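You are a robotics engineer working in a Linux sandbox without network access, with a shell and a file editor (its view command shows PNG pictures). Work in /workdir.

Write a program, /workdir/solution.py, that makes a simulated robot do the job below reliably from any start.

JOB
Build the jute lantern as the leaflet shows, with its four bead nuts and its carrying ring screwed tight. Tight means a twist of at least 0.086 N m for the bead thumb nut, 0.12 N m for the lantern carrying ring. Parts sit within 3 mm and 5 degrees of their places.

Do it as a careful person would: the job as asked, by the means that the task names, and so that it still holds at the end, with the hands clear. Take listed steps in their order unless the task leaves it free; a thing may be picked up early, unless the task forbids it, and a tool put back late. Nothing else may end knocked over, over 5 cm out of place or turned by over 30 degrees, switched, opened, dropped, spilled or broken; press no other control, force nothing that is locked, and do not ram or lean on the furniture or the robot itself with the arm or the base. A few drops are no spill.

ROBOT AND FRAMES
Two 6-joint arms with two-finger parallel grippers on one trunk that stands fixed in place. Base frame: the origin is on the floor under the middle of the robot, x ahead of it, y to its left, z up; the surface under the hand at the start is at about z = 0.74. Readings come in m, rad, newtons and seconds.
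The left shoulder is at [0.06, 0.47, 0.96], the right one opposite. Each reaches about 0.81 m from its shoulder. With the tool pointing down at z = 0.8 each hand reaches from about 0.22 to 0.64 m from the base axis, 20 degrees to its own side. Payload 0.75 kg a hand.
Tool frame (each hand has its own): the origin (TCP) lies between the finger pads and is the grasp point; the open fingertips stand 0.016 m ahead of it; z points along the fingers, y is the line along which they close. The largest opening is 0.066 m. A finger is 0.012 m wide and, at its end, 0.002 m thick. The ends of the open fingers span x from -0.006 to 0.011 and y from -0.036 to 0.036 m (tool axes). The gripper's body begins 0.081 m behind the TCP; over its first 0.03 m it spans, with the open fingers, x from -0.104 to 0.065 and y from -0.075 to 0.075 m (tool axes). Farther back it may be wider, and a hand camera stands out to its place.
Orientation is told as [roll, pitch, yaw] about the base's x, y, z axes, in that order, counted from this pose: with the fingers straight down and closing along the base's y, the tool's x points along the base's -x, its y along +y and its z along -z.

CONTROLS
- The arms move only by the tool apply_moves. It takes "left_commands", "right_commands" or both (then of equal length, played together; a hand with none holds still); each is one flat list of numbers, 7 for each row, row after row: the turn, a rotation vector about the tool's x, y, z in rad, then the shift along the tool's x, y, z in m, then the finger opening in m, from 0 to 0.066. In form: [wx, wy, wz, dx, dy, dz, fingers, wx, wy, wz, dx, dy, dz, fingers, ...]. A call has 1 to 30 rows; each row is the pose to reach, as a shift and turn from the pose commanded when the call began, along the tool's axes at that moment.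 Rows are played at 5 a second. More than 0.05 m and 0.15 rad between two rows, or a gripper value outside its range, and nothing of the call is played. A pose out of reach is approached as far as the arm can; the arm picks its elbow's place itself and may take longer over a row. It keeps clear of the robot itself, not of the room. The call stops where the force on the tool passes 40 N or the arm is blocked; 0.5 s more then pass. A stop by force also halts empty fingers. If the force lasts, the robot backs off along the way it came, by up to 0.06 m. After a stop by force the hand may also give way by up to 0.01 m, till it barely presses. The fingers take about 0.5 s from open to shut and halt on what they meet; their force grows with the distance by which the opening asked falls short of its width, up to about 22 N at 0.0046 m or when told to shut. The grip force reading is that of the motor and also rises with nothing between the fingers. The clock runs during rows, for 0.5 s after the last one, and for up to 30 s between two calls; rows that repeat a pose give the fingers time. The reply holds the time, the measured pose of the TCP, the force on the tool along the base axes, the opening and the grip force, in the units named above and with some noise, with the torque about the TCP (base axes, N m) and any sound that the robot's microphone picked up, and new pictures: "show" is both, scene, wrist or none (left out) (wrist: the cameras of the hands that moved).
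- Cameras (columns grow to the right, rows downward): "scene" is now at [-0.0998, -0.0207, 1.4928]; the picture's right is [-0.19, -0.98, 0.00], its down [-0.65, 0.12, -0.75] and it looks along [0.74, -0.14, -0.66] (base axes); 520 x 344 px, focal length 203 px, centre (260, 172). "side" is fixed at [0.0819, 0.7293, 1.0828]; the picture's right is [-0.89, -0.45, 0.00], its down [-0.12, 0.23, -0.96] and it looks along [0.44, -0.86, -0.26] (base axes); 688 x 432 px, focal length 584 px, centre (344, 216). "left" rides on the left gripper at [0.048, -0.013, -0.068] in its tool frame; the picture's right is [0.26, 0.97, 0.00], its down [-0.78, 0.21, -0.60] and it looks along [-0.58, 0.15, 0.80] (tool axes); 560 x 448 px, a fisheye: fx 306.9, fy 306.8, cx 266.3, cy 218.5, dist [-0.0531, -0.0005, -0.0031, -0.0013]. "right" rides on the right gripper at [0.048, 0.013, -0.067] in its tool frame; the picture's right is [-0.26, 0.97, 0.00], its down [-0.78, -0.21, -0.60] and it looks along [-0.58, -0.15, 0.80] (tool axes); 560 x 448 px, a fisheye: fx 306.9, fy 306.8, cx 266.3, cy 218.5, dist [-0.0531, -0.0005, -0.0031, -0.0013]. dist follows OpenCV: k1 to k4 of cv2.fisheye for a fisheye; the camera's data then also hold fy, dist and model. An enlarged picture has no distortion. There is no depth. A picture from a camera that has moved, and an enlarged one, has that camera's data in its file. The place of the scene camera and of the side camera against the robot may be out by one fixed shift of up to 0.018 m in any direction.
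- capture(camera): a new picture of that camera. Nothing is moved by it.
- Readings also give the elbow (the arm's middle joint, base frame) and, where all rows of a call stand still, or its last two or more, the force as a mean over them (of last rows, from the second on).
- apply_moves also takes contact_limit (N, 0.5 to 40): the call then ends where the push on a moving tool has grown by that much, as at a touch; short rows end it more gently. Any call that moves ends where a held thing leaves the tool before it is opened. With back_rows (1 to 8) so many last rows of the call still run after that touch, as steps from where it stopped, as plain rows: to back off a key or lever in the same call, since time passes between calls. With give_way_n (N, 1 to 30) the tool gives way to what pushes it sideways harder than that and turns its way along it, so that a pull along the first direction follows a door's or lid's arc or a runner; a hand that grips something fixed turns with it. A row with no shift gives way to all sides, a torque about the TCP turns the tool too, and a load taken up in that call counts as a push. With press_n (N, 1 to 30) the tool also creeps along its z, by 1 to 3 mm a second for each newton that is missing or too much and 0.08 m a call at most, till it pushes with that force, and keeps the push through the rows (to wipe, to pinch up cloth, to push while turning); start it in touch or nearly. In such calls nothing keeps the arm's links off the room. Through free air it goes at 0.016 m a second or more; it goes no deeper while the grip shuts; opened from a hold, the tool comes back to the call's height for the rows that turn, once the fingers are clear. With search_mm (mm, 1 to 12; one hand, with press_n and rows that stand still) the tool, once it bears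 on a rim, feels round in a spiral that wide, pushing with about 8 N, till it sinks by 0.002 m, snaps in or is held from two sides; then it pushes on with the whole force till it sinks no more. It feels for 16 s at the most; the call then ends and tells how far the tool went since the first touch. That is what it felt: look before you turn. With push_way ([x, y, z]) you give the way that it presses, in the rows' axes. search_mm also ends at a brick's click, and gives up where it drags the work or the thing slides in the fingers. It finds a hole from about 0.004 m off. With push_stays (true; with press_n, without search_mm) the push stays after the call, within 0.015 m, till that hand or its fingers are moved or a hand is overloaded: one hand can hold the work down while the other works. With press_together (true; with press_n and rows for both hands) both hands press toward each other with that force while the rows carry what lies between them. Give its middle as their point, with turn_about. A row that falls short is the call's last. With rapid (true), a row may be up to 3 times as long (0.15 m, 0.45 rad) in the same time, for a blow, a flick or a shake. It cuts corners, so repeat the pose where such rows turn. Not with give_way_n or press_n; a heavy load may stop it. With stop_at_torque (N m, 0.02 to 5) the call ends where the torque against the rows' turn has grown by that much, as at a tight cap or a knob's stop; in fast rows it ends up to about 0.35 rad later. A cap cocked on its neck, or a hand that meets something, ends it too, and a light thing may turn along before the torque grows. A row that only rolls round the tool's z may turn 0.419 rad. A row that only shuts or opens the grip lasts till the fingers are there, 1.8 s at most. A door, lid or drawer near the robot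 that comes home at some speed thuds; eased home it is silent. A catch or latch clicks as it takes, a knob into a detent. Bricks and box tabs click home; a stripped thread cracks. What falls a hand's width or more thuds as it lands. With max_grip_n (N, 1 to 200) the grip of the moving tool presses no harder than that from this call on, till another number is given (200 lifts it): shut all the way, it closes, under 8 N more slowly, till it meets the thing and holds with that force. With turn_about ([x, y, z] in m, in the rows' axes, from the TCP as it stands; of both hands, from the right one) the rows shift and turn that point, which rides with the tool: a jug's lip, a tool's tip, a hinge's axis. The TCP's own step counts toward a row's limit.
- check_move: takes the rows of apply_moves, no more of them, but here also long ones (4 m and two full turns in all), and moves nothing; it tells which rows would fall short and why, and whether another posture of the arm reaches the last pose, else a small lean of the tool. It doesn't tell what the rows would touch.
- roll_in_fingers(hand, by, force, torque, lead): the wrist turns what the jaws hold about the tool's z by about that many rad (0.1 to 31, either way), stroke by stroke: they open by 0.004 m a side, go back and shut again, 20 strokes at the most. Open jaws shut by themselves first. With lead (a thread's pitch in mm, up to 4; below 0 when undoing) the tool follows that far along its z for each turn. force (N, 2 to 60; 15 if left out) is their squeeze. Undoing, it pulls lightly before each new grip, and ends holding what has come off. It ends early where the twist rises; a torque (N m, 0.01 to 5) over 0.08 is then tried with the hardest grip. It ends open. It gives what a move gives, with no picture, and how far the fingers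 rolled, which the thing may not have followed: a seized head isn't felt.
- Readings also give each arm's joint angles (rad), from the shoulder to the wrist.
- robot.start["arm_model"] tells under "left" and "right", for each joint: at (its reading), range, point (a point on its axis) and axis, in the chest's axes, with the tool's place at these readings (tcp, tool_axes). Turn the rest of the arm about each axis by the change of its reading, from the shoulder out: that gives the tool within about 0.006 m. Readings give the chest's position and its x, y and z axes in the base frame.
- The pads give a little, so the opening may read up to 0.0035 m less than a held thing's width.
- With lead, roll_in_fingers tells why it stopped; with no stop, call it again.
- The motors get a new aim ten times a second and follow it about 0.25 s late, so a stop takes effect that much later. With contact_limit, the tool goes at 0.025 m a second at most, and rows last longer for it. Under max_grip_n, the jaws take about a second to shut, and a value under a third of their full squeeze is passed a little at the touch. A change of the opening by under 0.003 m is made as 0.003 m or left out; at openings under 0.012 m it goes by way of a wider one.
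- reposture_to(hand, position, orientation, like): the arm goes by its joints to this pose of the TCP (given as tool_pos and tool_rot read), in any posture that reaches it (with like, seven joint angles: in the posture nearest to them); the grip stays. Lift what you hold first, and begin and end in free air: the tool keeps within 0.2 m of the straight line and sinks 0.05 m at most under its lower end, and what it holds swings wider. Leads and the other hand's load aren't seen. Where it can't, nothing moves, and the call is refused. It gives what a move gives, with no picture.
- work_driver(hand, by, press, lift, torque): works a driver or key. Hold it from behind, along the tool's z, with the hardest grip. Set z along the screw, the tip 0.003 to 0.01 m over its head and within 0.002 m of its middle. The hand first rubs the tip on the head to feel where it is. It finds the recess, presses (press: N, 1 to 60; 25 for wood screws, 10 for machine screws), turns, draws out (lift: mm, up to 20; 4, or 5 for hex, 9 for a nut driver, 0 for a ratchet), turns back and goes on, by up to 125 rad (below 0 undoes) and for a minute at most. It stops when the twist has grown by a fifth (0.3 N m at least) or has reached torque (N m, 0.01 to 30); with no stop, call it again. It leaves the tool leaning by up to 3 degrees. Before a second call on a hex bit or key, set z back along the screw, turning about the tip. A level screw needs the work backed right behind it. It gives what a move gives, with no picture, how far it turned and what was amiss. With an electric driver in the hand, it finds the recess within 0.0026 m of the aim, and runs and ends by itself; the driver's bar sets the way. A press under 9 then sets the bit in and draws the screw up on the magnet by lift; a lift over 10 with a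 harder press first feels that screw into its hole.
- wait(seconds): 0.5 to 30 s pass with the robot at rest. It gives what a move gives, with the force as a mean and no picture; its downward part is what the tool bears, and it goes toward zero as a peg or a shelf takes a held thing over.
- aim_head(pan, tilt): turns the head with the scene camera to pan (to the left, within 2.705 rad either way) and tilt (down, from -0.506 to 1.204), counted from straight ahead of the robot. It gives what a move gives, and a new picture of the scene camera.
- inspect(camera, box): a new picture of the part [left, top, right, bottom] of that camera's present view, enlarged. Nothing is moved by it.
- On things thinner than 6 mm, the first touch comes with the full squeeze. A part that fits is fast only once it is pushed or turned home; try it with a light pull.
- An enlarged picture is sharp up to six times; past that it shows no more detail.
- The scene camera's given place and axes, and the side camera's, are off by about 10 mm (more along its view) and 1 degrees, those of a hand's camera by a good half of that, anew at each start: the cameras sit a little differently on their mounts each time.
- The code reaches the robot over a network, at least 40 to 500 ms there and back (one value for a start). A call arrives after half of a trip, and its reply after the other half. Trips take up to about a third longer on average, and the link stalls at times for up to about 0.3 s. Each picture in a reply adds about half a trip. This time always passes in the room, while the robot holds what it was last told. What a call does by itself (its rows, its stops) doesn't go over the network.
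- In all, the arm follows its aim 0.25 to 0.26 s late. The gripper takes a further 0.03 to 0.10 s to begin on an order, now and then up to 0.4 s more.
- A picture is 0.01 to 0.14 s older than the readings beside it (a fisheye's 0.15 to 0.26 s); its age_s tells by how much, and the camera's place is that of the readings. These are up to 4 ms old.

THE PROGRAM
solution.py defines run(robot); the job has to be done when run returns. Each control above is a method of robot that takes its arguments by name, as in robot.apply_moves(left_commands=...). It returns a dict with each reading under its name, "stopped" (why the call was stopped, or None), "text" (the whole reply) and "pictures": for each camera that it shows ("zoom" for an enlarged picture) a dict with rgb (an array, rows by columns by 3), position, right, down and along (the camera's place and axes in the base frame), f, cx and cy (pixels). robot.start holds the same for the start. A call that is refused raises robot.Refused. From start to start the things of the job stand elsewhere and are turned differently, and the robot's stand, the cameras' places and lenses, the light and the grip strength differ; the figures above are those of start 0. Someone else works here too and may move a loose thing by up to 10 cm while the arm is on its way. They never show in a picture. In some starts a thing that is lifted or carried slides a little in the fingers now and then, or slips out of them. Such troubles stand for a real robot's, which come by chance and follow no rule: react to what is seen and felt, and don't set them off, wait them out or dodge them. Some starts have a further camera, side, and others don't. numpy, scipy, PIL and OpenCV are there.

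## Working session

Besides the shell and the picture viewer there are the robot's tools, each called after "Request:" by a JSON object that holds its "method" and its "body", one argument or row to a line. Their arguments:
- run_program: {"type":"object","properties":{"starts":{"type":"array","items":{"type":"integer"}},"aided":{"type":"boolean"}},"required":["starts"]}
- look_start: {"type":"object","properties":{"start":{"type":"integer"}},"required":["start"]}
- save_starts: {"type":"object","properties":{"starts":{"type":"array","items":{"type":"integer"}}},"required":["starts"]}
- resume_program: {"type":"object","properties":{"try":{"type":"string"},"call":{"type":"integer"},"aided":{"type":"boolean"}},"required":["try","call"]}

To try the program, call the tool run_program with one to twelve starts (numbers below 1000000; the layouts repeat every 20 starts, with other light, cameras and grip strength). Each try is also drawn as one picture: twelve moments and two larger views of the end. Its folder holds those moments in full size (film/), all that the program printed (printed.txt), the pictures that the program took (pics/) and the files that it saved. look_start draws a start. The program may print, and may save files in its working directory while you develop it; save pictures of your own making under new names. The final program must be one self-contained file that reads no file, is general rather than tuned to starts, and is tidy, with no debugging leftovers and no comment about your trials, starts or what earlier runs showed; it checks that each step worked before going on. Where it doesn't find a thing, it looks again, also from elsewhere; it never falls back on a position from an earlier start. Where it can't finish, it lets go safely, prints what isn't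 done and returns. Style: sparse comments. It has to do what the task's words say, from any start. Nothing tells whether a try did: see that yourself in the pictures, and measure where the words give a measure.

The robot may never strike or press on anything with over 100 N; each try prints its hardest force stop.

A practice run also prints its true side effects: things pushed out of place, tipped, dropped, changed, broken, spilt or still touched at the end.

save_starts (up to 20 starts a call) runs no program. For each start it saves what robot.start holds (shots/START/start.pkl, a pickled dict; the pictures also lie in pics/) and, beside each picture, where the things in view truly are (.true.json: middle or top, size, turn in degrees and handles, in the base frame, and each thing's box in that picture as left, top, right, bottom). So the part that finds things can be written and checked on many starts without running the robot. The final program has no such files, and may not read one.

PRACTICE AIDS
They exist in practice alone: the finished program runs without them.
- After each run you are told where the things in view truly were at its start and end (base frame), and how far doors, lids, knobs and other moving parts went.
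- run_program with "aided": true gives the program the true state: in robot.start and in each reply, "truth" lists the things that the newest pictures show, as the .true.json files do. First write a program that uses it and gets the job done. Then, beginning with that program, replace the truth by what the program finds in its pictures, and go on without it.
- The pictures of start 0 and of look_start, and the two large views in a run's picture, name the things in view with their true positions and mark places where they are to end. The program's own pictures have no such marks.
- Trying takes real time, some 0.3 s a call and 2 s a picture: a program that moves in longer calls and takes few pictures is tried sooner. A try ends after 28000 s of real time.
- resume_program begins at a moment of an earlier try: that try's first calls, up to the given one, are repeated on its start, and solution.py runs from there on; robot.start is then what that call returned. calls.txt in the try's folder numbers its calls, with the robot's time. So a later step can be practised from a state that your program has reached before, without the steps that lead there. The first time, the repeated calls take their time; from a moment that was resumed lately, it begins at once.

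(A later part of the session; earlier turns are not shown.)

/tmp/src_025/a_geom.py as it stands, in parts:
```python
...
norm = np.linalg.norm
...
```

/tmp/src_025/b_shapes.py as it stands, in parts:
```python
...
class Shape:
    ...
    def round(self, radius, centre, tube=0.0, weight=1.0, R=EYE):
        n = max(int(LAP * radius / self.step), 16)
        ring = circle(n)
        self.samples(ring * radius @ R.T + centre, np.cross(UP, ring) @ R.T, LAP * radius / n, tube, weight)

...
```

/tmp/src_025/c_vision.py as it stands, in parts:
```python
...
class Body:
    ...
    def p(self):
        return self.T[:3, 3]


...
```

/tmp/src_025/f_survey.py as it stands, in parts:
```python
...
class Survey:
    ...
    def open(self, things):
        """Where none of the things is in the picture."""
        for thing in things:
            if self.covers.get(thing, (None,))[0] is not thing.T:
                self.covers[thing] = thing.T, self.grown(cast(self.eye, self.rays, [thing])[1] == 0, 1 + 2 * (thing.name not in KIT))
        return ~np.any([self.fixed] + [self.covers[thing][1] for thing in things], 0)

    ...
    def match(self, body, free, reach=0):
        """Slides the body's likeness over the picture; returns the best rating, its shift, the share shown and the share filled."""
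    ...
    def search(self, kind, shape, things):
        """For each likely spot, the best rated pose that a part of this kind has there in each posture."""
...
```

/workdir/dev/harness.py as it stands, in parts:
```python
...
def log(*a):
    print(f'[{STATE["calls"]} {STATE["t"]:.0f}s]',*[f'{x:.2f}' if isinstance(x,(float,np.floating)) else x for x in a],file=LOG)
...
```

```bash
cd /workdir; awk '/STEP . ring/{f=1} f' runs/025_start162/log.txt | grep -v "^\S* \S* look" | cut -c1-170 | head -14;  awk '/STEP . ring/{f=1} f' runs/025_start170/log.txt | grep -v "^\S* \S* look" | cut -c1-170 | head -40; grep -B12 -A8 "does not reach" runs/025_start141/log.txt | grep -v "^\S* \S* look" | cut -c1-170
```

```text
[469 709s] STEP 6 ring
[474 725s] HUNT [110. -40.  10.] ['ring']
[479 737s] HUNT [ 30. 340.  10.] ['ring']
[486 757s] HUNT [ 130. -360.   10.] ['ring']
[494 775s] FOUND ring 0.75 0.63 1.00 p[ 144.29 -361.7     3.66] lean[ 43.83 -35.04] yaw51.1
[498 780s] GONE ring [ 144.29 -361.7     3.66] 1.00 1.00
[499 780s] FOUND ring 0.73 0.54 1.00 p[ 145.29 -360.8     2.4 ] lean[ 43.97 -34.72] yaw52.1
[499 780s] EXAMINED ring p[ 144.09 -361.81    3.87] lean[ 44.03 -34.84] yaw51.6
[499 780s] PLAN ring inf None None
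[499 780s] TROUBLE Trouble('no hand can bring the ring to its place')
[509 801s] GONE ring [ 144.09 -361.81    3.87] 1.00 0.97
[510 801s] FOUND ring 0.72 0.57 1.00 p[ 145.82 -361.26    2.05] lean[ 43.81 -34.89] yaw51.6
[510 801s] EXAMINED ring p[ 146.58 -361.04    1.16] lean[ 43.89 -34.94] yaw52.6
[510 801s] PLAN ring inf None None
[463 840s] STEP 6 ring
[472 867s] GONE ring [-161.72 -394.03    5.23] 1.00 0.80
[473 867s] FOUND ring 0.73 0.64 1.00 p[-150.86 -432.8     3.43] lean[-13.22  55.73] yaw-168.3
[473 867s] EXAMINED ring p[-150.98 -432.89    3.72] lean[-13.2   55.74] yaw-167.8
[473 867s] PLAN ring 0.93 pick right
[476 877s]     ring 0.13/214 p[-152.49 -429.91    3.92] lean[-15.3  55.2] yaw14.4 d [-0.18 -0.08  2.17 -1.51  2.98  0.2 ]
[476 877s] TROUBLE Trouble('the ring is not where it was')
[480 886s] GONE ring [-152.49 -429.91    3.92] 1.00 0.00
[481 886s] FOUND ring 0.49 0.62 1.00 p[-153.87 -505.53    5.07] lean[ 47.95 -30.33] yaw59.7
[485 896s] GONE ring [-153.87 -505.53    5.07] 1.00 0.67
[486 896s] FOUND ring 0.74 0.57 1.00 p[-128.46 -526.38    4.24] lean[-10.1   55.24] yaw-171.6
[486 896s] EXAMINED ring p[-128.55 -526.48    4.75] lean[-9.94 55.29] yaw-172.3
[486 896s] PLAN ring 0.99 pick right
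[489 906s]     ring 0.72/219 p[-128.19 -526.8     3.75] lean[-10.2  55.4] yaw7.6 d [ 0.86 -0.16  0.31  0.36 -0.32 -1.  ]
[494 916s] grip ring 23.40 24.00 [-0.09 -0.52  0.46  0.1   0.36 -0.31]
[495 919s] squash gap 23.4 F 10.3 f [-0.2  0.  -4.8] m [ 0.12 -0.15  0.14]
[496 919s]     ring 0.76/96 p[-127.19 -527.73   40.18] lean[-10.17  55.25] yaw6.8 d [-0.82 -0.91  0.44  0.04  0.35  0.95]
[496 919s] PLAN ring 0.72 insert right
[500 944s] squash gap 23.4 F 10.6 f [-4.4 -6.8  1.5] m [-0.05  0.   -0.16]
[505 944s]     ring 0.79/274 p[  0.47   0.8  208.48] lean[ 0.99 -0.49] yaw-120.4 d [0.59 0.34 0.08 0.09 0.01 0.06]
[505 944s]     roof 0.77/401 p[  2.09   0.72 119.36] lean[0.01 0.11] yaw-90.5 d [-0.18 -0.15  0.03  0.04 -0.27  0.42]
[505 944s] insert ring h 15.72 due inf misses 0 [ 0.6   0.98  0.02 -1.64 -0.06] [-0.11  0.02 -0.2 ]
[511 958s] squash gap 23.4 F 10.6 f [-4.6 -6.2  5.1] m [-0.15  0.08 -0.19]
[516 958s]     ring 0.76/346 p[  2.32   1.59 193.13] lean[-0.05  0.18] yaw-120.1 d [-0.17  0.11  0.04 -0.14 -0.22  0.18]
[516 958s]     roof 0.77/391 p[  2.26   1.31 119.51] lean[0.13 0.22] yaw-89.7 d [-0.11  0.12  0.8   0.17  0.59  0.15]
[516 958s] insert ring h 0.22 due 1.60 misses 0 [ 0.04 -0.17 -0.49 -0.1  -0.01] [-0.15  0.08 -0.19]
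[524 967s]     ring 0.73/440 p[  2.35   1.66 193.22] lean[-0.22  0.  ] yaw-120.1 d [ 0.1  -0.13  0.06 -0.11  0.02  0.19]
[524 967s] PLACED ring 0.73 0.25 0.31 0.41
[524 967s] ARC ring right 0.00 132.00 -84.00
[530 990s]     ring 0.75/141 p[  2.27   1.73 192.49] lean[ 0.03 -0.14] yaw-119.5 d [ 0.37 -0.09  0.6   0.03 -0.15 -0.73]
[533 998s] shut gap 3.6 F 22.7 f [-0.4  0.1  1.2] m [-0.03  0.04 -0.03]
[534 1002s]    turn -84.00 twist -0.04 False gap 3.6 F 22.7 f [ 8.   4.7 -0.3] m [ 0.02 -0.02  0.04] lag [  0.87 -44.94   0.22  -2.16  -3.77   7.45]
[538 1008s]     ring 0.77/103 p[  2.17   0.79 192.7 ] lean[0.06 0.06] yaw99.9 d [ 0.17 -0.05  3.66 -0.02 -1.15 -0.12]
[538 1008s]    likeliest roof [0.85] p[  1.98   0.74 119.53] lean[0.01 0.13] yaw-89.6
[538 1008s]    likeliest ring [0.78] p[  2.17   0.62 192.74] lean[ 0.08 -0.13] yaw99.8
[538 1008s] STROKE turns 0.40 height 6.40 tight False felt 0 over 0.00 stroke 144.25 followed 140.81
[540 1014s] shut gap 4.8 F 22.8 f [7.3 5.2 1.1] m [ 0.06 -0.03 -0.03]
[541 1018s]    turn -84.00 twist -0.00 False gap 4.7 F 23.2 f [8.6 5.5 4. ] m [-0.13  0.22  0.  ] lag [  1.4  -39.96  -0.39  -0.57  -3.79  12.95]
[545 1024s]     ring 0.77/103 p[  2.19   0.39 191.8 ] lean[ 0.03 -0.11] yaw-83.0 d [ 0.05 -0.13  0.67 -0.01 -0.28 -0.42]
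[545 1024s]    likeliest roof [0.84] p[  2.01   0.49 119.06] lean[-0.02  0.19] yaw-91.2
[420 623s]     post 0.40/625 p[46.2  46.17 23.13] lean[ 2.19 -1.45] yaw-176.5 d [ 0.16 -0.04  0.04  0.03  0.21 -0.11]
[420 623s] insert post h 11.12 due 8.48 misses 10 [ 1.5   2.14  3.15 -2.99  1.54] [ 0.01  0.44 -0.02]
[432 640s]     post 0.40/655 p[47.46 45.87 26.36] lean[ 2.26 -1.01] yaw177.3 d [ 0.79  1.06 -0.82 -0.58 -0.02  0.26]
[436 640s]     post 0.41/651 p[47.34 45.67 28.23] lean[ 2.4  -1.01] yaw176.8 d [-0.02  0.15 -0.54 -0.12 -0.2   1.88]
[436 640s] insert post h 16.22 due 9.46 misses 11 [ 0.92  2.43 -3.62 -1.71  0.97] [-0.01  0.47  0.03]
[448 656s]     post 0.42/645 p[47.4  46.07 33.71] lean[ 1.71 -1.43] yaw-178.6 d [0.74 0.25 0.41 0.22 0.61 2.02]
[452 656s]     post 0.42/648 p[47.81 46.69 33.15] lean[ 1.53 -1.82] yaw-178.7 d [ 0.39 -0.17 -0.11  0.41  0.61 -0.55]
[452 656s] insert post h 21.12 due 14.55 misses 12 [ 1.82  1.52  1.18 -1.17  2.32] [-0.36  0.24 -0.07]
[454 664s] TROUBLE Trouble('the left arm does not reach that far')
[457 672s] PLAN post inf None None
[457 672s] PLAN post inf None None
[464 699s]     post 0.44/250 p[-127.87  -27.01   22.54] lean[-0.97 -1.79] yaw179.7 d [ 1.43  0.15 -0.55 -2.59  3.21 -0.42]
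[466 699s]     post 0.46/251 p[-128.24  -26.19   18.49] lean[ 1.14 -2.96] yaw175.1 d [ 1.17  2.3  -4.51 -0.37  0.82 -4.05]
```

```bash
cd /workdir; cat src/f_survey.py; sed -n 1,60p src/b_shapes.py
```

```text
# ---------------------------------------------------------------- what lies on the bench

KIT = dict(panel=4, plate=1, roof=1, post=4, socket=1, candle=1, nut=4, ring=1)
# The range of brightness, red-green and yellow-blue in which each surface shows; other surfaces may look like anything.
RANGES = dict(wood=[(-0.6, -0.03, 0.0), (1, 0.24, 0.47)], jute=[(-0.7, 0.03, 0.1), (0.4, 0.25, 0.35)],
              cord=[(-1.3, 0.1, 0.2), (0.3, 0.36, 0.55)],
              walnut=[(-3, 0.12, 0.12), (-0.45, 0.42, 0.5)], hollow=[(-3, 0.05, 0.05), (-0.6, 0.5, 0.5)],
              red=[(-3, 0.55, 0.2), (1, 2, 2)], wax=[(-0.75, -0.1, -0.03), (1, 0.12, 0.2)],
              brass=[(-3, -0.2, 0.45), (1, 0.5, 2)], steel=[(-3, -0.3, 0.5), (1, 0.5, 2)])


def yawed(R, span, step):
    return list(rot_z(np.arange(0, span, step) * DEG) @ R)


ON_SIDE, RING_LYING = rot_x(np.pi / 2), rot_x(101.5 * DEG)
POSTURES = dict(panel=[yawed(EYE, 180, 15)], plate=[yawed(EYE, 90, 10)], roof=[yawed(EYE, 90, 10)], socket=[[EYE]], nut=[[EYE]],
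                post=[yawed(EYE, 90, 30), yawed(ON_SIDE, 180, 9)], candle=[[EYE], yawed(ON_SIDE, 360, 20)],
                ring=[yawed(RING_LYING, 360, 20)])
ASPECTS = dict(post=yawed(EYE, 360, 30), ring=RING_LYING.T @ yawed(RING_LYING, 360, 24),
               nut=[EYE] + yawed(rot_x(np.pi / 4), 360, 60) + yawed(ON_SIDE, 180, 30))


def ground(points):
    x, y = points[..., 0] / MM, points[..., 1] / MM
    return np.where((x > DIM['mat_x0']) & (x < DIM['mat_x1']) & (np.abs(y) < DIM['mat_y']), 0, -DIM['mat_t'] * MM)


def resting(shape, R, middle):
    """The pose in which the shape, turned by R, rests on the bench with its middle over this point."""
    T = frame(R, middle - R @ shape.middle)
    corners = carry(T, shape.corners)
    return shifted(T, UP * (ground(0.5 * (corners + middle)) - corners[:, 2]).max())


def local_mean(values, weights, width):
    sums = np.dstack([values * weights, weights]).astype(np.float32)
    sums = cv2.blur(cv2.blur(sums, (width, width)), (width, width))
    return sums[..., :-1] / (sums[..., -1:] + 1e-4)


class Survey:
    """One view at half size: where it shows something that is neither mat nor table, and what that looks like."""

    def __init__(self, view, bench, things):
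        self.view, self.eye = view, view.camera.p
        self.size = tuple(view.lens.size.astype(int)[::-1] // 2)
        pixels = 2 * np.c_[tuple(grid(*map(range, self.size)))][:, ::-1] + 0.5
        self.rays = view.rays(pixels)
        depth, _, paint, rise = cast(self.eye, self.rays, [bench])
        mat, table = ((view.lens.shows(pixels) & (paint == PAINT[name]) & (rise > least)).reshape(self.size)
                      for name, least in (('mat', -1), ('table', 0.5)))
        self.fixed, self.covers = self.grown(~(mat | table)), {}
        self.grain = (2 * depth / view.lens.f[0]).reshape(self.size)
        fine = tones(view.level(1))
        tone = self.halved(fine)
        teal = np.clip((tone[..., 1:] @ vec(-0.88, -0.47) - 0.06) / 0.13, 0, 1)
        fringe = cv2.dilate((fine[..., 1] < -0.04).astype(np.uint8), np.ones((5, 5), np.uint8))
        weights = plain = (table & self.open(things) & (teal < 0.5))[..., None]
        for _ in range(3):
            usual = local_mean(tone, weights, int(np.clip(0.04 / np.median(self.grain), 9, 60)))
            weights = plain * np.exp(-np.sum(((tone - usual) / [0.12, 0.06, 0.06]) ** 2, -1, keepdims=True))
        odd = np.sum(((fine - cv2.resize(usual, fine.shape[1::-1])) * [1, 2, 2]) ** 2, -1)
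        rough = (fine[..., 0] - cv2.GaussianBlur(fine[..., 0], (0, 0), 2.0)) ** 2
        odd, rough = (np.sqrt(cv2.GaussianBlur(self.halved(values * (1 - fringe)), (0, 0), 0.7)) for values in (odd, rough))
        brown = self.grown(table) & (tone[..., 1:].max(-1) < 0.5)
        self.thing = np.where(brown, np.clip((odd - 0.08) / 0.12, 0, 1), 1) * (1 - teal)
        self.signs = np.repeat(self.thing[None], len(PAINT), 0)
        for name, (low, high) in RANGES.items():
            beyond = np.maximum(np.maximum(low - tone, tone - high), 0) / [0.25, 0.07, 0.08]
            self.signs[PAINT[name]] *= np.exp(-np.sum(beyond ** 2, -1))
        self.signs[PAINT['cord']] *= np.where(brown, np.clip(rough / 0.06, 0.2, 1), 1)

    def halved(self, picture):
        return cv2.resize(picture.astype(np.float32), self.size[::-1], interpolation=cv2.INTER_AREA)

    def grown(self, mask, by=1):
        return cv2.dilate(mask.reshape(self.size).astype(np.uint8), np.ones((2 * by + 1, 2 * by + 1), np.uint8)) > 0

    def open(self, things):
        """Where none of the things is in the picture."""
        for thing in things:
            if self.covers.get(thing, (None,))[0] is not thing.T:
                self.covers[thing] = thing.T, self.grown(cast(self.eye, self.rays, [thing])[1] == 0, 1 + 2 * (thing.name not in KIT))
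        return ~np.any([self.fixed] + [self.covers[thing][1] for thing in things], 0)

    def cell(self, point):
        return (self.view.project(point)[0, ::-1] - 0.5) / 2

    def match(self, body, free, reach=0):
        """Slides the body's likeness over the picture; returns the best rating, its shift, the share shown and the share filled."""
        middle = carry(body.T, body.shape.middle)
        radius = body.shape.radius / norm(middle - self.eye) * self.view.lens.f[0] / 2
        step = max(int(radius / 10), 1)
        marks = np.arange(-int(1.3 * radius / step) - 2, int(1.3 * radius / step) + 3) * step
        cells = np.c_[tuple(grid(marks, marks))] + np.round(self.cell(middle)).astype(int)
        _, owner, paint, _ = cast(self.eye, self.view.rays(2 * cells[:, ::-1] + 0.5), [body])
        inside = owner == 0
        used = cv2.dilate(inside.reshape(len(marks), -1).astype(np.uint8), np.ones((5, 5), np.uint8)).ravel() > 0
        cells, inside, paint = cells[used], inside[used], paint[used]
        if not inside.any():
            return 0, vec(0, 0), 0, 0
        marks = np.arange(-int(reach * radius / step), int(reach * radius / step) + 1) * step
        shifts = np.c_[tuple(grid(marks, marks))]
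        row, column = (np.clip(cells[:, k] + shifts[:, k:k + 1], 0, self.size[k] - 1) for k in (0, 1))
        shown = free[row, column]

        def mean(values, where):
            return np.sum(values * shown * where, 1) / (np.sum(shown * where, 1) + 1e-3)

        share, thing = shown[:, inside].mean(1), self.thing[row, column]
        rating = np.sqrt(share) * mean(self.signs[paint, row, column], inside) * (1 - 0.6 * mean(thing, ~inside))
        k = rating.argmax()
        return rating[k], shifts[k], share[k], mean(thing, inside)[k]

    def bare(self, points, things):
        """Which of the points show as plain mat or table."""
        plain = ~self.grown(~self.open(things) | (self.thing > 0.5))
        row, column = np.clip(self.view.project(points)[:, ::-1] / 2, 0, np.subtract(self.size, 1)).astype(int).T
        return plain[row, column]

    def search(self, kind, shape, things):
        """For each likely spot, the best rated pose that a part of this kind has there in each posture."""
        free = self.open(things)
        paints = np.intersect1d(np.concatenate([solid[1] for solid in shape.solids]), [PAINT[name] for name in RANGES])
        width = int(max(1.2 * shape.radius / np.median(self.grain[free] if free.any() else self.grain), 2)) | 1
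        signs = cv2.blur(self.signs[paints].max(0) * free, (width, width))
        for _ in range(5):
            if signs.max() < 0.12:
                break
            peak = np.array(np.unravel_index(signs.argmax(), self.size))
            cv2.circle(signs, peak[::-1].tolist(), width, 0, -1)
            yield [max((self.tried(Body(kind, self.under(shape, R, peak), shape), free) for R in posture), key=first)
                   for posture in POSTURES[kind]]

    def tried(self, body, free):
        rating, shift, *_ = self.match(body, free, 0.8)
        return rating, self.under(body.shape, body.T[:3, :3], self.cell(carry(body.T, body.shape.middle)) + shift)

    def under(self, shape, R, cell):
        """The resting pose whose middle shows in that cell."""
        T = resting(shape, R, 0 * UP)
        for _ in range(2):
            T = resting(shape, R, self.view.on_level(2 * cell[::-1] + 0.5, carry(T, shape.middle)[2])[0])
        return T

# ---------------------------------------------------------------- shapes (given in mm)

# Log brightness, red-green and yellow-blue of each surface, and how far its hue may stray.
COLOURS = dict(unknown=(0, 0, 0, 9), mat=(-0.45, -0.5, -0.27, 0.22), table=(-0.4, 0.29, 0.29, 0.18),
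               wood=(0.1, 0.14, 0.4, 0.2), burnt=(-0.9, 0.2, 0.35, 0.3), walnut=(-0.7, 0.26, 0.18, 0.22),
               hollow=(-1.5, 0.15, 0.12, 0.3), pocket=(-0.3, 0.16, 0.46, 0.22), paper=(0.0, 0.03, 0.2, 0.45),
               jute=(-0.05, 0.16, 0.27, 0.22), red=(-0.6, 0.95, 0.5, 0.4), brass=(-0.3, 0.1, 0.7, 0.5),
               wax=(0.4, 0.02, 0.08, 0.2), steel=(0, 0, 0, 9), robot=(-1.3, 0.0, 0.0, 0.2), bore=(-2.0, 0.6, 0.35, 0.7),
               cord=(-0.35, 0.26, 0.38, 0.22))
PAINT = {name: i for i, name in enumerate(COLOURS)}
PALETTE = np.array(list(COLOURS.values()), float)


def packed(low, high, radius):
    """Spheres (x, y, z, r) that line a box."""
    inset = np.minimum(0.7 * radius, (vec(*high) - low) / 2)
    axes = [np.linspace(a, b, int(np.ceil((b - a) / (1.3 * radius))) + 1) for a, b in zip(low + inset, high - inset)]
    return vec(*[(*p, radius) for p in itertools.product(*axes) if any(x in (a[0], a[-1]) for x, a in zip(p, axes))])


class Shape:
    """Convex solids, for hiding and for clearance, and the outline samples that pictures are matched to."""

    def __init__(self, step=1.5):
        self.step = step
        self.solids, self.rows, self.bead, self.rim_only = [], [], None, False

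    def solid(self, corners, paint, side=None, hard=True):
        corners = np.array(corners, float) * MM
        planes = np.unique(ConvexHull(corners).equations.round(7), axis=0)
        paints = np.where(np.abs(planes[:, 2]) < 0.3, PAINT[side or paint], PAINT[paint])
        middle = (corners.min(0) + corners.max(0)) / 2
        self.solids.append((planes, paints, middle, norm(corners - middle, axis=1).max(), hard, corners))

    def block(self, low, high, paint, side=None, edges=True, hard=True, R=EYE):
        corners = np.array(list(itertools.product(*zip(low, high))), float) @ R.T
        self.solid(corners, paint, side, hard)
        for i, j in itertools.combinations(range(8), 2):
            if edges and i ^ j in (1, 2, 4):
                self.line(corners[i], corners[j])

    def drum(self, radius, low, high, paint, centre=(0, 0), top=None, sides=20, hard=True, side=None):
        ring = circle(sides) * (1 + 1 / np.cos(np.pi / sides)) / 2
        self.solid(np.r_[ring * radius + [*centre, low], ring * (top or radius) + [*centre, high]], paint, side, hard)

    def samples(self, points, tangents, length, radius, weight):
        for r in ([radius, -radius] if radius else [0]):
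            n = len(points)
            self.rows.append(np.c_[points * MM, tangents, np.full((n, 3), [length * MM, r * MM, weight])])

    def line(self, a, b, radius=0.0, weight=1.0, trim=0.8):
        a, b = vec(*a), vec(*b)
        length = norm(b - a)
        n = max(int(length / self.step + 0.013), 2)
        t = (trim + (np.arange(n)[:, None] + 0.5) / n * (length - 2 * trim)) / length
        self.samples(a + (b - a) * t, np.tile((b - a) / length, (n, 1)), length / n, radius, weight)

    def loop(self, corners, z, **kw):
        for a, b in zip(corners, corners[1:] + corners[:1]):
```

```bash
cd /workdir; cat src/c_vision.py
```

```text
# ---------------------------------------------------------------- matching shapes to pictures

class Body:
    """A thing or a camera: its pose in the kit's frame and how unsure that is."""

    def __init__(self, name, T, shape=None, cov=None):
        self.name, self.T, self.shape, self.cov = name, T, shape, cov
        self.riders, self.label, self.shown = [], None, 1.0

    @property
    def p(self):
        return self.T[:3, 3]


def given_pose(picture):
    return squared(frame(np.c_[picture['right'], picture['down'], picture['along']], picture['position']))


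class Lens:
    def __init__(self, picture):
        self.f = vec(picture['f'], picture.get('fy', picture['f']))
        self.centre = vec(picture['cx'], picture['cy']) - 0.5
        self.dist = np.array(picture['dist'], float) if picture.get('model') == 'fisheye' else None
        self.size = vec(*picture['rgb'].shape[1::-1])

    def bend(self, angle):
        return angle * (1 + sum(k * angle ** (2 * i + 2) for i, k in enumerate(self.dist)))

    def project(self, local):
        if self.dist is None:
            return local[:, :2] / np.maximum(local[:, 2:], 1e-4) * self.f + self.centre
        angle = np.minimum(np.arctan2(norm(local[:, :2], axis=1), local[:, 2]), 1.45)
        return unit(local[:, :2]) * self.bend(angle)[:, None] * self.f + self.centre

    def rays(self, pixels):
        flat = (pixels - self.centre) / self.f
        if self.dist is None:
            return unit(np.c_[flat, np.ones(len(flat))])
        angles = np.linspace(0, 1.45, 600)
        angle = np.interp(norm(flat, axis=1), self.bend(angles), angles)[:, None]
        return np.c_[unit(flat) * np.sin(angle), np.cos(angle)]

    def shows(self, pixels, margin=3):
        inside = np.all((pixels > margin) & (pixels < self.size - 1 - margin), axis=1)
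        return inside if self.dist is None else inside & (norm((pixels - self.centre) / self.f, axis=1) < 0.96)


def tones(rgb):
    r, g, b = np.moveaxis(np.log((rgb.astype(np.float32) + 10) / 180), -1, 0)
    return np.stack([(r + g + b) / 3, r - g, (r + g) / 2 - b], -1)


class View:
    def __init__(self, picture, camera):
        self.camera, self.lens, self.rgb = camera, Lens(picture), picture['rgb']
        self.levels = {}

    def level(self, k):
        if k not in self.levels:
            self.levels = {k: cv2.GaussianBlur(self.rgb.astype(np.float32), (0, 0), 0.6 * k)}
        return self.levels[k]

    def project(self, points):
        return self.lens.project(carry(inv(self.camera.T), np.atleast_2d(points)))

    def sample(self, points):
        return cv2.remap(self.rgb, self.project(points)[None].astype(np.float32), None, cv2.INTER_LINEAR)[0]

    def rays(self, pixels):
        return self.lens.rays(np.atleast_2d(pixels)) @ self.camera.T[:3, :3].T

    def on_level(self, pixels, z):
        rays = self.rays(pixels)
        return self.camera.p + rays * ((z - self.camera.p[2]) / np.minimum(rays[:, 2], -1e-3))[:, None]


def cast(eye, rays, things):
    """For each ray: distance, index of the thing hit, paint and upward part of the normal."""
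    n = len(rays)
    depth, owner, paint, rise = np.full(n, 9.0), np.full(n, -1), np.zeros(n, int), np.zeros(n)

    def near(origin, ways, middle, radius):
        gap = middle - origin
        rest = gap @ gap - radius ** 2
        return np.flatnonzero(ways @ gap > np.sqrt(rest)) if rest > 0 else np.arange(len(ways))

    for k, thing in enumerate(things):
        shape, R = thing.shape, thing.T[:3, :3]
        some = near(eye, rays, R @ shape.middle + thing.p, shape.radius)
        if not len(some):
            continue
        origin, ways = (eye - thing.p) @ R, rays[some] @ R
        for planes, paints, middle, radius, _, _ in shape.solids:
            few = near(origin, ways, middle, radius)
            if not len(few):
                continue
            slope = ways[few] @ planes[:, :3].T
            t = -(planes[:, :3] @ origin + planes[:, 3]) / np.where(slope == 0, 1e-12, slope)
            entering = np.where(slope < 0, t, -np.inf)
            face, enter = entering.argmax(1), entering.max(1)
            hit = (enter > 0.02) & (enter < np.where(slope >= 0, t, np.inf).min(1)) & (enter < depth[some[few]])
            i, face = some[few[hit]], face[hit]
            depth[i], owner[i], paint[i], rise[i] = enter[hit], k, paints[face], planes[face, :3] @ R[2]
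    return depth, owner, paint, rise


def visible_edges(view, things, wanted, spacing):
    """Outline samples of the wanted things that this view shows, with the surfaces on their two sides."""
    eye, parts = view.camera.p, []
    for k, thing in enumerate(things):
        if thing in wanted:
            points, tangents, *rest = thing.shape.outline(carry(inv(thing.T), eye))
            parts.append([carry(thing.T, points), tangents @ thing.T[:3, :3].T, *rest, np.full(len(points), k)])
    X, tangent, length, weight, rank, owner = (np.concatenate(p) for p in zip(*parts))
    uv = view.project(X)
    along = (view.project(X + tangent * 1e-5) - uv) / 1e-5
    distance = norm(X - eye, axis=1)
    keep = np.flatnonzero(view.lens.shows(uv) & (weight > 0) & (rank * spacing < norm(along, axis=1) * length)
                          & ((X - eye) @ view.camera.T[:3, 2] > 0.2 * distance))
    X, uv, weight, owner, distance = X[keep], uv[keep], weight[keep], owner[keep], distance[keep]
    normal = unit(along[keep]) @ vec([0, 1], [-1, 0])
    grain = distance / view.lens.f[0]
    aside = normal * np.maximum(0.8, 0.45 * MM / grain)[:, None]
    depth, hit, paint, rise = (a.reshape(2, -1) for a in cast(eye, view.rays(np.r_[uv - aside, uv + aside]), things))
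    slack = 3.5 * MM + 4 * grain
    own = hit == owner
    seen = np.any(own & (np.abs(depth - distance) < 2 * slack), 0) & np.all(depth > distance - np.where(own, 2, 1) * slack, 0)
    seen &= np.any(depth > distance - 0.3 * MM - grain, 0) | ((depth[0] + depth[1]) / 2 > distance - slack / 3)
    flat = np.all(own, 0) & (paint[0] == paint[1]) & (np.abs(rise[0] - rise[1]) < 0.02) & (rise[0] > 0.7)
    seen &= ~flat | (np.abs(depth[0] - depth[1]) > slack)
    X, uv, normal = X[seen], uv[seen], normal[seen]
    pull = np.stack([np.sum((view.project(X + EYE[i] * 1e-5) - uv) * normal, 1) for i in range(3)], 1) / 1e-5
    return dict(X=X, uv=uv, normal=normal, pull=pull, weight=weight[seen], owner=owner[seen],
                paint=paint[:, seen], rise=rise[:, seen])


def hue_match(seen, paint):
    expected = PALETTE[paint][:, None]
    bleach = np.clip((seen[..., 0] - 0.05) / 0.3, 0, 1) + 0.6 * np.clip((-1.2 - seen[..., 0]) / 0.7, 0, 1)
    hue = expected[..., 1:3]
    share = np.sum(seen[..., 1:] * hue, -1) / np.maximum(np.sum(hue * hue, -1), 1e-6)
    miss = seen[..., 1:] - hue * np.clip(share, 0.85 * (1 - bleach), 1.3)[..., None]
    return np.exp(-0.5 * np.sum(miss * miss, -1) / expected[..., 3] ** 2)


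def edge_candidates(view, edges, scale, reach, count=4):
    """The likeliest places of each edge along its normal (pixels), and their strengths."""
    steps = np.arange(-reach - 3, reach + 4) * scale
    normal = edges['normal']
    colour = 0
    for side in (-1.5, 0, 1.5):
        middle = edges['uv'] + normal[:, ::-1] * [side * scale, -side * scale]
        grid = (middle[:, None] + normal[:, None] * steps[:, None]).astype(np.float32)
        colour = colour + cv2.remap(view.level(scale), grid, None, cv2.INTER_LINEAR, borderMode=cv2.BORDER_REPLICATE) / 3
    profile = tones(colour)
    change = profile[:, 4:-2] - profile[:, 2:-4]
    size = norm(change * [1, 1.3, 1], axis=-1)
    paint = edges['paint']
    shade = PALETTE[paint, 0] + 0.35 * edges['rise']
    known = np.all(PALETTE[paint, 3] < 1, 0)
    contrast = np.where(known, shade[1] - shade[0], 0)[:, None]
    doubt = np.where(change[..., 0] * contrast < 0, np.clip(np.abs(contrast) / 0.3 - 0.9, 0, 1), 0)
    hue = np.where(known[:, None], PALETTE[paint[1], 1:3] - PALETTE[paint[0], 1:3], 0)
    hue_step = np.sum(change[..., 1:] * unit(hue)[:, None], -1)
    by_hue = norm(hue, axis=1)[:, None] > 0.55
    size = np.where(by_hue, 1.3 * np.maximum(hue_step, 0) + 0.2 * size, size)
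    trust = (0.04 + hue_match(profile[:, :-6], paint[0]) * hue_match(profile[:, 6:], paint[1])) * (1 - 0.85 * doubt * ~by_hue)
    before, centre, after = size[:, :-2], size[:, 1:-1], size[:, 2:]
    strength = np.where((centre > before) & (centre >= after), centre ** 2 / (centre ** 2 + 0.006) * trust[:, 1:-1], 0)
    strength *= 0.4 + 0.6 * centre / np.maximum(centre.max(1, keepdims=True), 1e-6)
    best = np.argsort(-strength, 1)[:, :count]
    rows = np.arange(len(best))[:, None]
    slope = colour[:, 2:] - colour[:, :-2]
    way = slope[rows, best + 3] / (colour[rows, best + 4] + 10) ** 2
    way = np.where(by_hue[..., None], (hue @ vec([1, -1, 0], [0.5, 0.5, -1]))[:, None] / (colour[rows, best + 4] + 10), way)
    near = np.sum(slope[rows[..., None], best[..., None] + np.arange(1, 6)] * way[:, :, None], -1)
    top = 1 + near[..., 1:4].argmax(-1)
    before, centre, after = (np.take_along_axis(near, top[..., None] + k, -1)[..., 0] for k in (-1, 0, 1))
    place = steps[best + 2 + top] + scale * np.clip(0.5 * (after - before) / np.maximum(2 * centre - before - after, 1e-9), -0.5, 0.5)
    return place, strength[rows, best]


def settle(J, place, strength, weight, width, mean, root, starts):
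    """Annealed soft matching in units of the prior, from several starts; returns the best step and its information."""
    A = (J @ root / width[:, None]).astype(np.float32)
    place = ((place - (J @ mean)[:, None]) / width[:, None]).astype(np.float32)
    strength, weight, size = strength.astype(np.float32), weight.astype(np.float32), A.shape[1]
    z, loose = starts
    z = z.astype(np.float32)
    pairs = (A[:, :, None] * A[:, None, :]).reshape(len(A), -1)
    for n, sigma in enumerate(np.r_[np.geomspace(max(loose, 1.0), 1.0, 7), 1.0, 1.0].astype(np.float32)):
        miss = place - (z @ A.T)[:, :, None]
        fitness = strength * np.exp(np.maximum(-0.5 * (miss / sigma) ** 2, -30))
        total = fitness.sum(2) + 0.12
        score = np.log(total / 0.12) @ weight * 0.25 - 0.5 * np.sum(z * z, 1)
        if n in (4, 8):
            order = np.argsort(-score)[:6 if n == 4 else 1]
            z, miss, fitness, total = z[order], miss[order], fitness[order], total[order]
        share = weight / total * 0.25 / sigma ** 2
        H = ((fitness.sum(2) * share) @ pairs).reshape(-1, size, size).astype(float) + np.eye(size)
        z = z + np.linalg.solve(H, (((fitness * miss).sum(2) * share) @ A - z)[..., None])[..., 0].astype(np.float32)
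    return z[0].astype(float), H[0], 1 - 0.12 / total[0]


def fit(views, things, free, wanted=None, starts=24, rounds=4, spacing=7.0):
    """Moves the free bodies so that the outlines of the wanted things fall on the pictures' edges.

    Returns, for each wanted thing, the share of its visible outline that was found and the number of its samples.
    """
    wanted = things if wanted is None else wanted
    prior = [body.T for body in free]
    groups = [[body] + [rider for rider in body.riders if rider not in free] for body in free]
    size = 6 * len(free)
    root = np.zeros((size, size))
    for k, body in enumerate(free):
        values, axes = np.linalg.eigh(body.cov)
        root[6 * k:6 * k + 6, 6 * k:6 * k + 6] = axes * np.sqrt(np.maximum(values, 1e-14))
    doubt, random, result = root, np.random.default_rng(0), {thing: (0.0, 0) for thing in wanted}
    for n in range(rounds):
        rows = []
        for view in views:
            edges = visible_edges(view, things, wanted, spacing * (1.5 if n == 0 and rounds > 2 else 1))
            if not len(edges['X']):
                continue
            J = np.zeros((len(edges['X']), size))
            for k, body in enumerate(free):
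                sign = -1 if body is view.camera else np.isin(edges['owner'], [i for i, thing in enumerate(things) if thing in groups[k]])
                J[:, 6 * k:6 * k + 6] = np.c_[np.cross(edges['X'] - body.p, edges['pull']), edges['pull']] * np.reshape(sign, (-1, 1))
            unsure = np.percentile(norm(J @ doubt, axis=1), 75)
            scale = int(np.clip(round(unsure / 6), 1, 6))
            place, strength = edge_candidates(view, edges, scale, int(np.clip(2.8 * unsure / scale + 5, 6, 26)))
            grain = norm(edges['pull'], axis=1) * MM
            width = np.hypot(0.8 * scale, 0.2 * grain)
            rows.append((J, place, strength, edges['weight'], width, edges['owner'], np.full(len(J), unsure) / width))
        if not rows:
            return result
        J, place, strength, weight, width, owner, loose = (np.concatenate(part) for part in zip(*rows))
        mean = np.concatenate([twist_between(body.T, T) for body, T in zip(free, prior)])
        loose = float(np.percentile(loose, 75))
        count = starts if n == 0 else max(starts // 4, 1) if loose > 2 else 1
        trial = random.normal(size=(count, size)) * 1.2
        trial[0] = 0
        z, H, found = settle(J, place, strength, weight, width, mean, root,
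                             (np.linalg.solve(root, doubt @ trial.T - mean[:, None]).T, loose * (0.5 if count > 1 else 1)))
        step = mean + root @ z
        for k, body in enumerate(free):
            move = nudged(body.T, step[6 * k:6 * k + 6]) @ inv(body.T)
            for member in groups[k]:
                member.T = squared(move @ member.T)
        values, axes = np.linalg.eigh(H)
        doubt = root @ axes * np.minimum(np.maximum(4 / np.sqrt(values), 0.3 ** (n + 1)), 1)
        result = {thing: (float(found[mine].mean()), int(mine.sum())) if mine.any() else (0.0, 0)
                  for thing in wanted for mine in [owner == things.index(thing)]}
        if loose < 2 and np.percentile(np.abs(J @ step) / width, 90) < 0.7:
            break
    cov = root @ np.linalg.solve(H, root.T)
    for k, body in enumerate(free):
        body.cov = cov[6 * k:6 * k + 6, 6 * k:6 * k + 6]
    return result
```

```bash
cd /workdir; cat > /tmp/slides.py <<'E'
import re,glob,numpy as np
for f in sorted(glob.glob('runs/02[1345]_*/log.txt')):
    held=None; out=[]
    for l in open(f):
        m=re.match(r'\[(\d+) (\d+)s\] grip (\w+) ',l)
        if m: held=m[3]; k=0; continue
        if 'left the tool' in l and 'STOPPED' in l: out.append(f'OUT:{held}@{l.split()[1]}')
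        if re.search(r'PLACED|TROUBLE|STEP|\] insert ',l): held=None
        m=re.match(r'\[(\d+) (\d+)s\]\s+(\w+) (\S+)/\d+ p.* d \[(.*)\]',l)
        if m and m[3]==held:
            d=np.array(m[5].split(),float); k+=1
            if np.linalg.norm(d[3:])>3.5 and float(m[4])>.35 and k<4: out.append(f'{held}#{k}@{m[2]} {np.round(d[3:]).astype(int)} r{np.linalg.norm(d[:3]):.0f}')
    if out: print(f[5:-8],*out,sep=' | ')
E
python3 /tmp/slides.py | cut -c1-330
```

```text
021_start103 | panel#2@905 [ 0  4 -3] r3 | plate#2@1252 [ 1  0 -7] r3
021_start107 | panel#2@1104 [ 0  3 -3] r3 | panel#2@1393 [-2  0 -6] r1 | OUT:plate@1482s]
021_start110 | OUT:None@2082s] | OUT:None@3446s] | OUT:None@3496s]
021_start113 | panel#2@1223 [ 0  4 -3] r3 | nut#2@1922 [-1  0 -4] r0
021_start115 | candle#3@472 [ 4 -1  0] r1
021_start119 | panel#2@849 [ 1  2 -3] r2
023_start121 | socket#2@162 [-1  1 -5] r1 | post#2@663 [ 2  0 -3] r2 | panel#2@1116 [ 0  0 -5] r0
023_start122 | panel#2@1358 [ 0  7 -6] r3 | panel#2@1407 [ 4  0 -1] r3
023_start123 | panel#2@658 [ 0 -1 -6] r0
023_start128 | post#2@668 [ 4  3 -1] r2 | OUT:None@2134s]
023_start132 | OUT:ring@3031s]
024_start140 | post#2@776 [ 1 -1 -6] r1
024_start141 | OUT:socket@146s]
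024_start142 | panel#2@1185 [ 4 -1  0] r3 | OUT:None@3068s]
024_start150 | OUT:None@2420s] | OUT:None@2448s]
024_start155 | candle#1@265 [3 0 2] r1
024_start159 | panel#2@761 [-1  5  0] r3 | panel#2@880 [ 0  3 -3] r2
024_start162 | roof#1@3510 [3 3 0] r3 | OUT:None@4174s]
025_start140 | OUT:plate@717s] | OUT:None@1177s]
025_start141 | plate#3@1323 [ 0  0 -3] r4
025_start154 | post#2@469 [ 5  0 -2] r3 | plate#2@570 [ 0 -2 -4] r2
025_start155 | candle#2@318 [-1 -1  4] r5
025_start161 | post#2@310 [ 0  0 -4] r0 | plate#2@513 [-1  1 -4] r2 | roof#2@589 [ 2  2 -3] r3
025_start170 | OUT:roof@751s]
025_start182 | plate#3@472 [-1  0 -4] r4
```

```bash
cd /workdir; sed -n '/^DIM/,/^def make_panel/p' src/b_shapes.py | head -110; sed -n '/^def make_plate/,/^def make_ring/p' src/b_shapes.py; sed -n '/^def hand_spheres/,$p' src/b_shapes.py
```

```text
DIM = dict(rod=46.0, rod_r=2.35, rod_top=141.0, thread=122.0, base=61.8, deck=18.0, pocket=10.3, recess=25.6,
           cr_out=72.0, cr_in=63.0, cr_h=10.0, cr_l=39.0, cr_m=8.0, mat_x0=-190.0, mat_x1=129.0, mat_y=389.5, mat_t=9.0,
           st_l=48.0, st_w=11.1, st_h=16.0,
           post=10.0, post_h=106.0, groove=3.0, groove_in=5.7, bore=2.9,
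           pan_w=39.5, pan_t=2.5, pan_h=98.0, pan_f=8.8, plate=61.9, plate_t=8.0, window=31.6, hole=3.0,
           roof=65.6, eave=30.0, eave_lo=26.3, peak=13.5, peak_z=55.5, band0=55.5, band1=49.0, knob=15.0, knob_z=67.0,
           stud=2.9, stud_z=77.0, plug=31.0,
           sock=25.0, sock_in=21.0, sock_h=18.0, sock_floor=3.0, wax=19.0, wax_h=39.0,
           bead=10.65, bead_h=7.65, bead_n=3.5, bead_hole=2.95, ring=15.9, ring_t=3.9, ring_z=32.0, hub=12.0, hub_h=12.0)
# The stands, pegs and strips that are fixed to the mat.
HOLDERS = dict(panel=[(x, y, 2) for x in (-20, 80) for y in (-335, 335)], post=[(-130, y, 0) for y in (-200, -135, 135, 200)],
               plate=[(35, 190, 8)])


def make_bench(d):
    s = Shape(step=4)
    s.block((-230, -600, -40), (330, 600, -d['mat_t']), 'table', edges=False)
    s.block((d['mat_x0'], -d['mat_y'], -d['mat_t']), (d['mat_x1'], d['mat_y'], 0), 'mat', edges=False)
    outline = [(d['mat_x0'], -d['mat_y']), (d['mat_x1'], -d['mat_y']), (d['mat_x1'], d['mat_y']), (d['mat_x0'], d['mat_y'])]
    s.loop(outline, 0, weight=0.7)
    s.step = 2
    for x, y, _ in HOLDERS['panel']:
        s.block((x - d['st_w'], y - d['st_l'], 0), (x + d['st_w'], y + d['st_l'], d['st_h']), 'wood', edges=False)
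        for z in (0, d['st_h']):
            s.loop([(x + i * d['st_w'], y + j * d['st_l']) for i, j in CORNERS], z, trim=3)
    for x, y, _ in HOLDERS['post']:
        s.drum(2, 0, 23, 'wood', (x, y), sides=6)
    for x, y, z in HOLDERS['plate']:
        for side in (y - 46.5, y + 46.5):
            s.block((x - 30, side - 4, 0), (x + 30, side + 4, z), 'wood', edges=False)
    s.step = 1.5
    for k in range(4):
        for low, high in ((-d['cr_m'], d['cr_m']), (d['cr_l'], d['cr_out']), (-d['cr_out'], -d['cr_l'])):
            s.block((d['cr_in'], low, 0), (d['cr_out'], high, d['cr_h']), 'wood', R=rot_z(k * np.pi / 2))
    return s.finish()


def make_base(d):
    s = Shape()
    half, deck, w = d['base'], d['deck'], d['pocket']
    s.block((-half, -half, 0), (half, half, deck), 'wood', 'burnt', edges=False)
    s.square(half, deck, trim=5)
    s.square(half, 0, trim=5, weight=0.5)
    s.drum(d['recess'], deck - 1, deck + 0.02, 'pocket', hard=False)
    s.round(d['recess'], (0, 0, deck))
    for x, y in np.array(CORNERS) * d['rod']:
        s.block((x - w, y - w, deck - 1), (x + w, y + w, deck + 0.02), 'pocket', edges=False, hard=False)
        s.square(w, deck, (x, y))
        s.drum(d['rod_r'], deck, d['rod_top'], 'steel', (x, y), sides=10)
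        s.line((x, y, deck), (x, y, d['thread']), d['rod_r'], weight=0.5)
        s.line((x, y, d['thread']), (x, y, d['rod_top']), d['rod_r'])
        s.round(2.0, (x, y, d['rod_top'] - 0.5))
    return s.finish()


def make_post(d):
    """Grooves face its +x and +y."""
    s = Shape()
    w, h, g, deep = d['post'], d['post_h'], d['groove'], d['groove_in']
    s.block((-w, -w, 0), (w, w, h), 'walnut', edges=False)
    s.block((deep, -g, -0.02), (w + 0.02, g, h + 0.02), 'hollow', edges=False, hard=False)
    s.block((-g, deep, -0.02), (g, w + 0.02, h + 0.02), 'hollow', edges=False, hard=False)
    s.drum(d['bore'], -0.02, h + 0.02, 'hollow', sides=12, hard=False)
    section = [(-w, -w), (w, -w), (w, -g), (deep, -g), (deep, g), (w, g), (w, w), (g, w), (g, deep), (-g, deep), (-g, w), (-w, w)]
    for z in (0, h):
        s.loop(section, z, weight=1.5, trim=0.5)
        s.round(d['bore'], (0, 0, z))
    for x, y in section:
        if max(abs(x), abs(y)) == w:
            s.line((x, y, 0), (x, y, h), weight=1.0 if abs(x) == abs(y) else 0.5)
    return s.finish()


def make_panel(d):
def make_plate(d):
    s = Shape()
    w, t, gap = d['plate'], d['plate_t'], d['window']
    for k, (i, j) in enumerate(CORNERS):
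        s.block((gap, -w, 0), (w, w, t), 'wood', 'burnt', edges=False, R=rot_z(k * np.pi / 2))
        s.drum(d['hole'], -0.02, t + 0.02, 'hollow', (i * d['rod'], j * d['rod']), sides=12, hard=False)
        for z in (0, t):
            s.round(d['hole'], (i * d['rod'], j * d['rod'], z))
    for z in (0, t):
        s.square(w, z, trim=5)
        s.square(gap, z)
    return s.finish()


def make_roof(d):
    s = Shape()

    def level(half):
        z = d['eave'] + (d['peak_z'] - d['eave']) * (d['roof'] - half) / (d['roof'] - d['peak'])
        return [(i * half, j * half, z) for i, j in CORNERS]

    s.solid(level(d['roof']) + level(d['peak']) + [(x, y, d['eave_lo']) for x, y, _ in level(d['roof'])], 'jute')
    s.solid([(x, y, z + 0.05) for x, y, z in level(d['band0']) + level(d['band1'])], 'red', hard=False)
    s.block((-d['plug'], -d['plug'], 0), (d['plug'], d['plug'], d['eave_lo']), 'unknown', edges=False)
    s.square(d['roof'], d['eave'], trim=3)
    s.square(d['roof'], d['eave_lo'], trim=3, weight=0.6)
    for half in (d['band0'], d['band1']):
        s.square(half, level(half)[0][2], trim=3, weight=0.6)
    s.drum(d['knob'], d['peak_z'], d['knob_z'], 'walnut')
    s.line((0, 0, d['peak_z']), (0, 0, d['knob_z']), d['knob'], weight=1.5)
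    s.round(d['knob'], (0, 0, d['knob_z']), weight=1.5)
    s.round(d['knob'], (0, 0, d['peak_z']))
    s.drum(d['stud'], d['knob_z'], d['stud_z'], 'brass', sides=12)
    s.line((0, 0, d['knob_z']), (0, 0, d['stud_z']), d['stud'], weight=1.5)
    return s.finish()


def make_socket(d):
    s = Shape()
    s.drum(d['sock'], 0, d['sock_h'], 'brass', sides=28, side='steel', hard=False)
    s.drum(d['sock_in'], 0.1, d['sock_floor'], 'steel', sides=12)
    spokes = circle(16)
    for k in range(16):
        s.solid([spokes[j] * r + UP * z for j in (k - 1, k) for r in (d['sock_in'] + 0.2, d['sock'] - 0.2)
                 for z in (0.1, d['sock_h'] - 0.1)], 'steel')
    s.drum(d['sock_in'], 1, d['sock_h'] + 0.02, 'steel', sides=28, hard=False)
    s.line((0, 0, 0), (0, 0, d['sock_h']), d['sock'])
    for radius, z in ((d['sock'], 0), (d['sock'], d['sock_h']), (d['sock_in'], d['sock_h'])):
        s.round(radius, (0, 0, z))
    return s.finish()


def make_candle(d):
    s = Shape()
    s.drum(d['wax'], 0, d['wax_h'], 'wax', sides=24)
    s.drum(3.5, d['wax_h'], 57, 'brass', top=1.5, sides=8)
    s.line((0, 0, 0), (0, 0, d['wax_h']), d['wax'])
    for z in (0, d['wax_h']):
        s.round(d['wax'], (0, 0, z))
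    return s.finish(UP * d['wax_h'] / 2)


def make_nut(d):
    """Its origin is its middle."""
    s = Shape(step=1)
    axes, power = vec(d['bead'], d['bead_h']), d['bead_n'] / (d['bead_n'] - 1)

    def farthest(ways):
        scaled = np.c_[norm(ways[:, :2], axis=1), np.abs(ways[:, 2])] * axes
        r, z = (axes * (scaled / norm(scaled, power, axis=1, keepdims=True)) ** (power - 1)).T
        return np.c_[unit(ways[:, :2]) * r[:, None], z * np.sign(ways[:, 2])]

    s.bead = farthest
    s.solid(s.bead(np.concatenate([circle(12, k / 2) * np.cos(a) + UP * np.sin(a)
                                   for k, a in enumerate(np.linspace(-1.45, 1.45, 7))])), 'red')
    s.drum(d['bead_hole'], -d['bead_h'], d['bead_h'], 'bore', sides=10, hard=False)
    for z in (-d['bead_h'], d['bead_h']):
        s.round(d['bead_hole'], (0, 0, z), weight=1.5)
    return s.finish()


def make_ring(d):
def hand_spheres(side):
    """Rows of x, y, z, radius and how the sphere follows the opening."""
    rows = [np.insert(packed(*box) + [0, 0, 0, 2], 4, 0, 1) for box in palm_boxes(side)]
    for way in (1, -1):
        for back in (0, 2.5, 5, 8, 11, 14, 18, 22, 26, 31, 37, 43, 50):
            corners = finger_section(back, way)
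            points = np.r_[corners, (corners[[0, 2]] + corners[[1, 3]]) / 2]
            rows.append(np.c_[points, np.full((6, 2), [0.02 * back, way * 500])])
        rows += [np.insert(packed(*box, 8) * [1, way, 1, 1], 4, way * 500, 1) for box in FINGER_BOXES]
    return np.concatenate(rows) * MM


def clearance(spheres, things, cap):
    """For each set of spheres, its least distance from the things, up to cap."""
    x, y, z, r = np.ascontiguousarray(spheres.reshape(-1, 4).T)
    gaps, reach = np.full(len(x), cap), r + cap
    bottom = z - reach
    for thing in things:
        corners = carry(thing.T, thing.shape.corners)
        low, high = corners.min(0), corners.max(0)
        some = np.flatnonzero(bottom < high[2])
        for k, values in ((1, y), (0, x)):
            some = some[np.abs(values[some] - (low[k] + high[k]) / 2) < (high[k] - low[k]) / 2 + reach[some]]
        if not len(some):
            continue
        local = (np.c_[x[some], y[some], z[some]] - thing.p) @ thing.T[:3, :3]
        for planes, _, middle, radius, hard, _ in thing.shape.solids:
            if hard:
                few = np.flatnonzero(np.sum((local - middle) ** 2, 1) < (radius + reach[some]) ** 2)
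                outside = (planes[:, :3] @ local[few].T + planes[:, 3:]).max(0) - r[some[few]]
                gaps[some[few]] = np.minimum(gaps[some[few]], outside)
    return gaps.reshape(spheres.shape[:-1]).min(-1)
```

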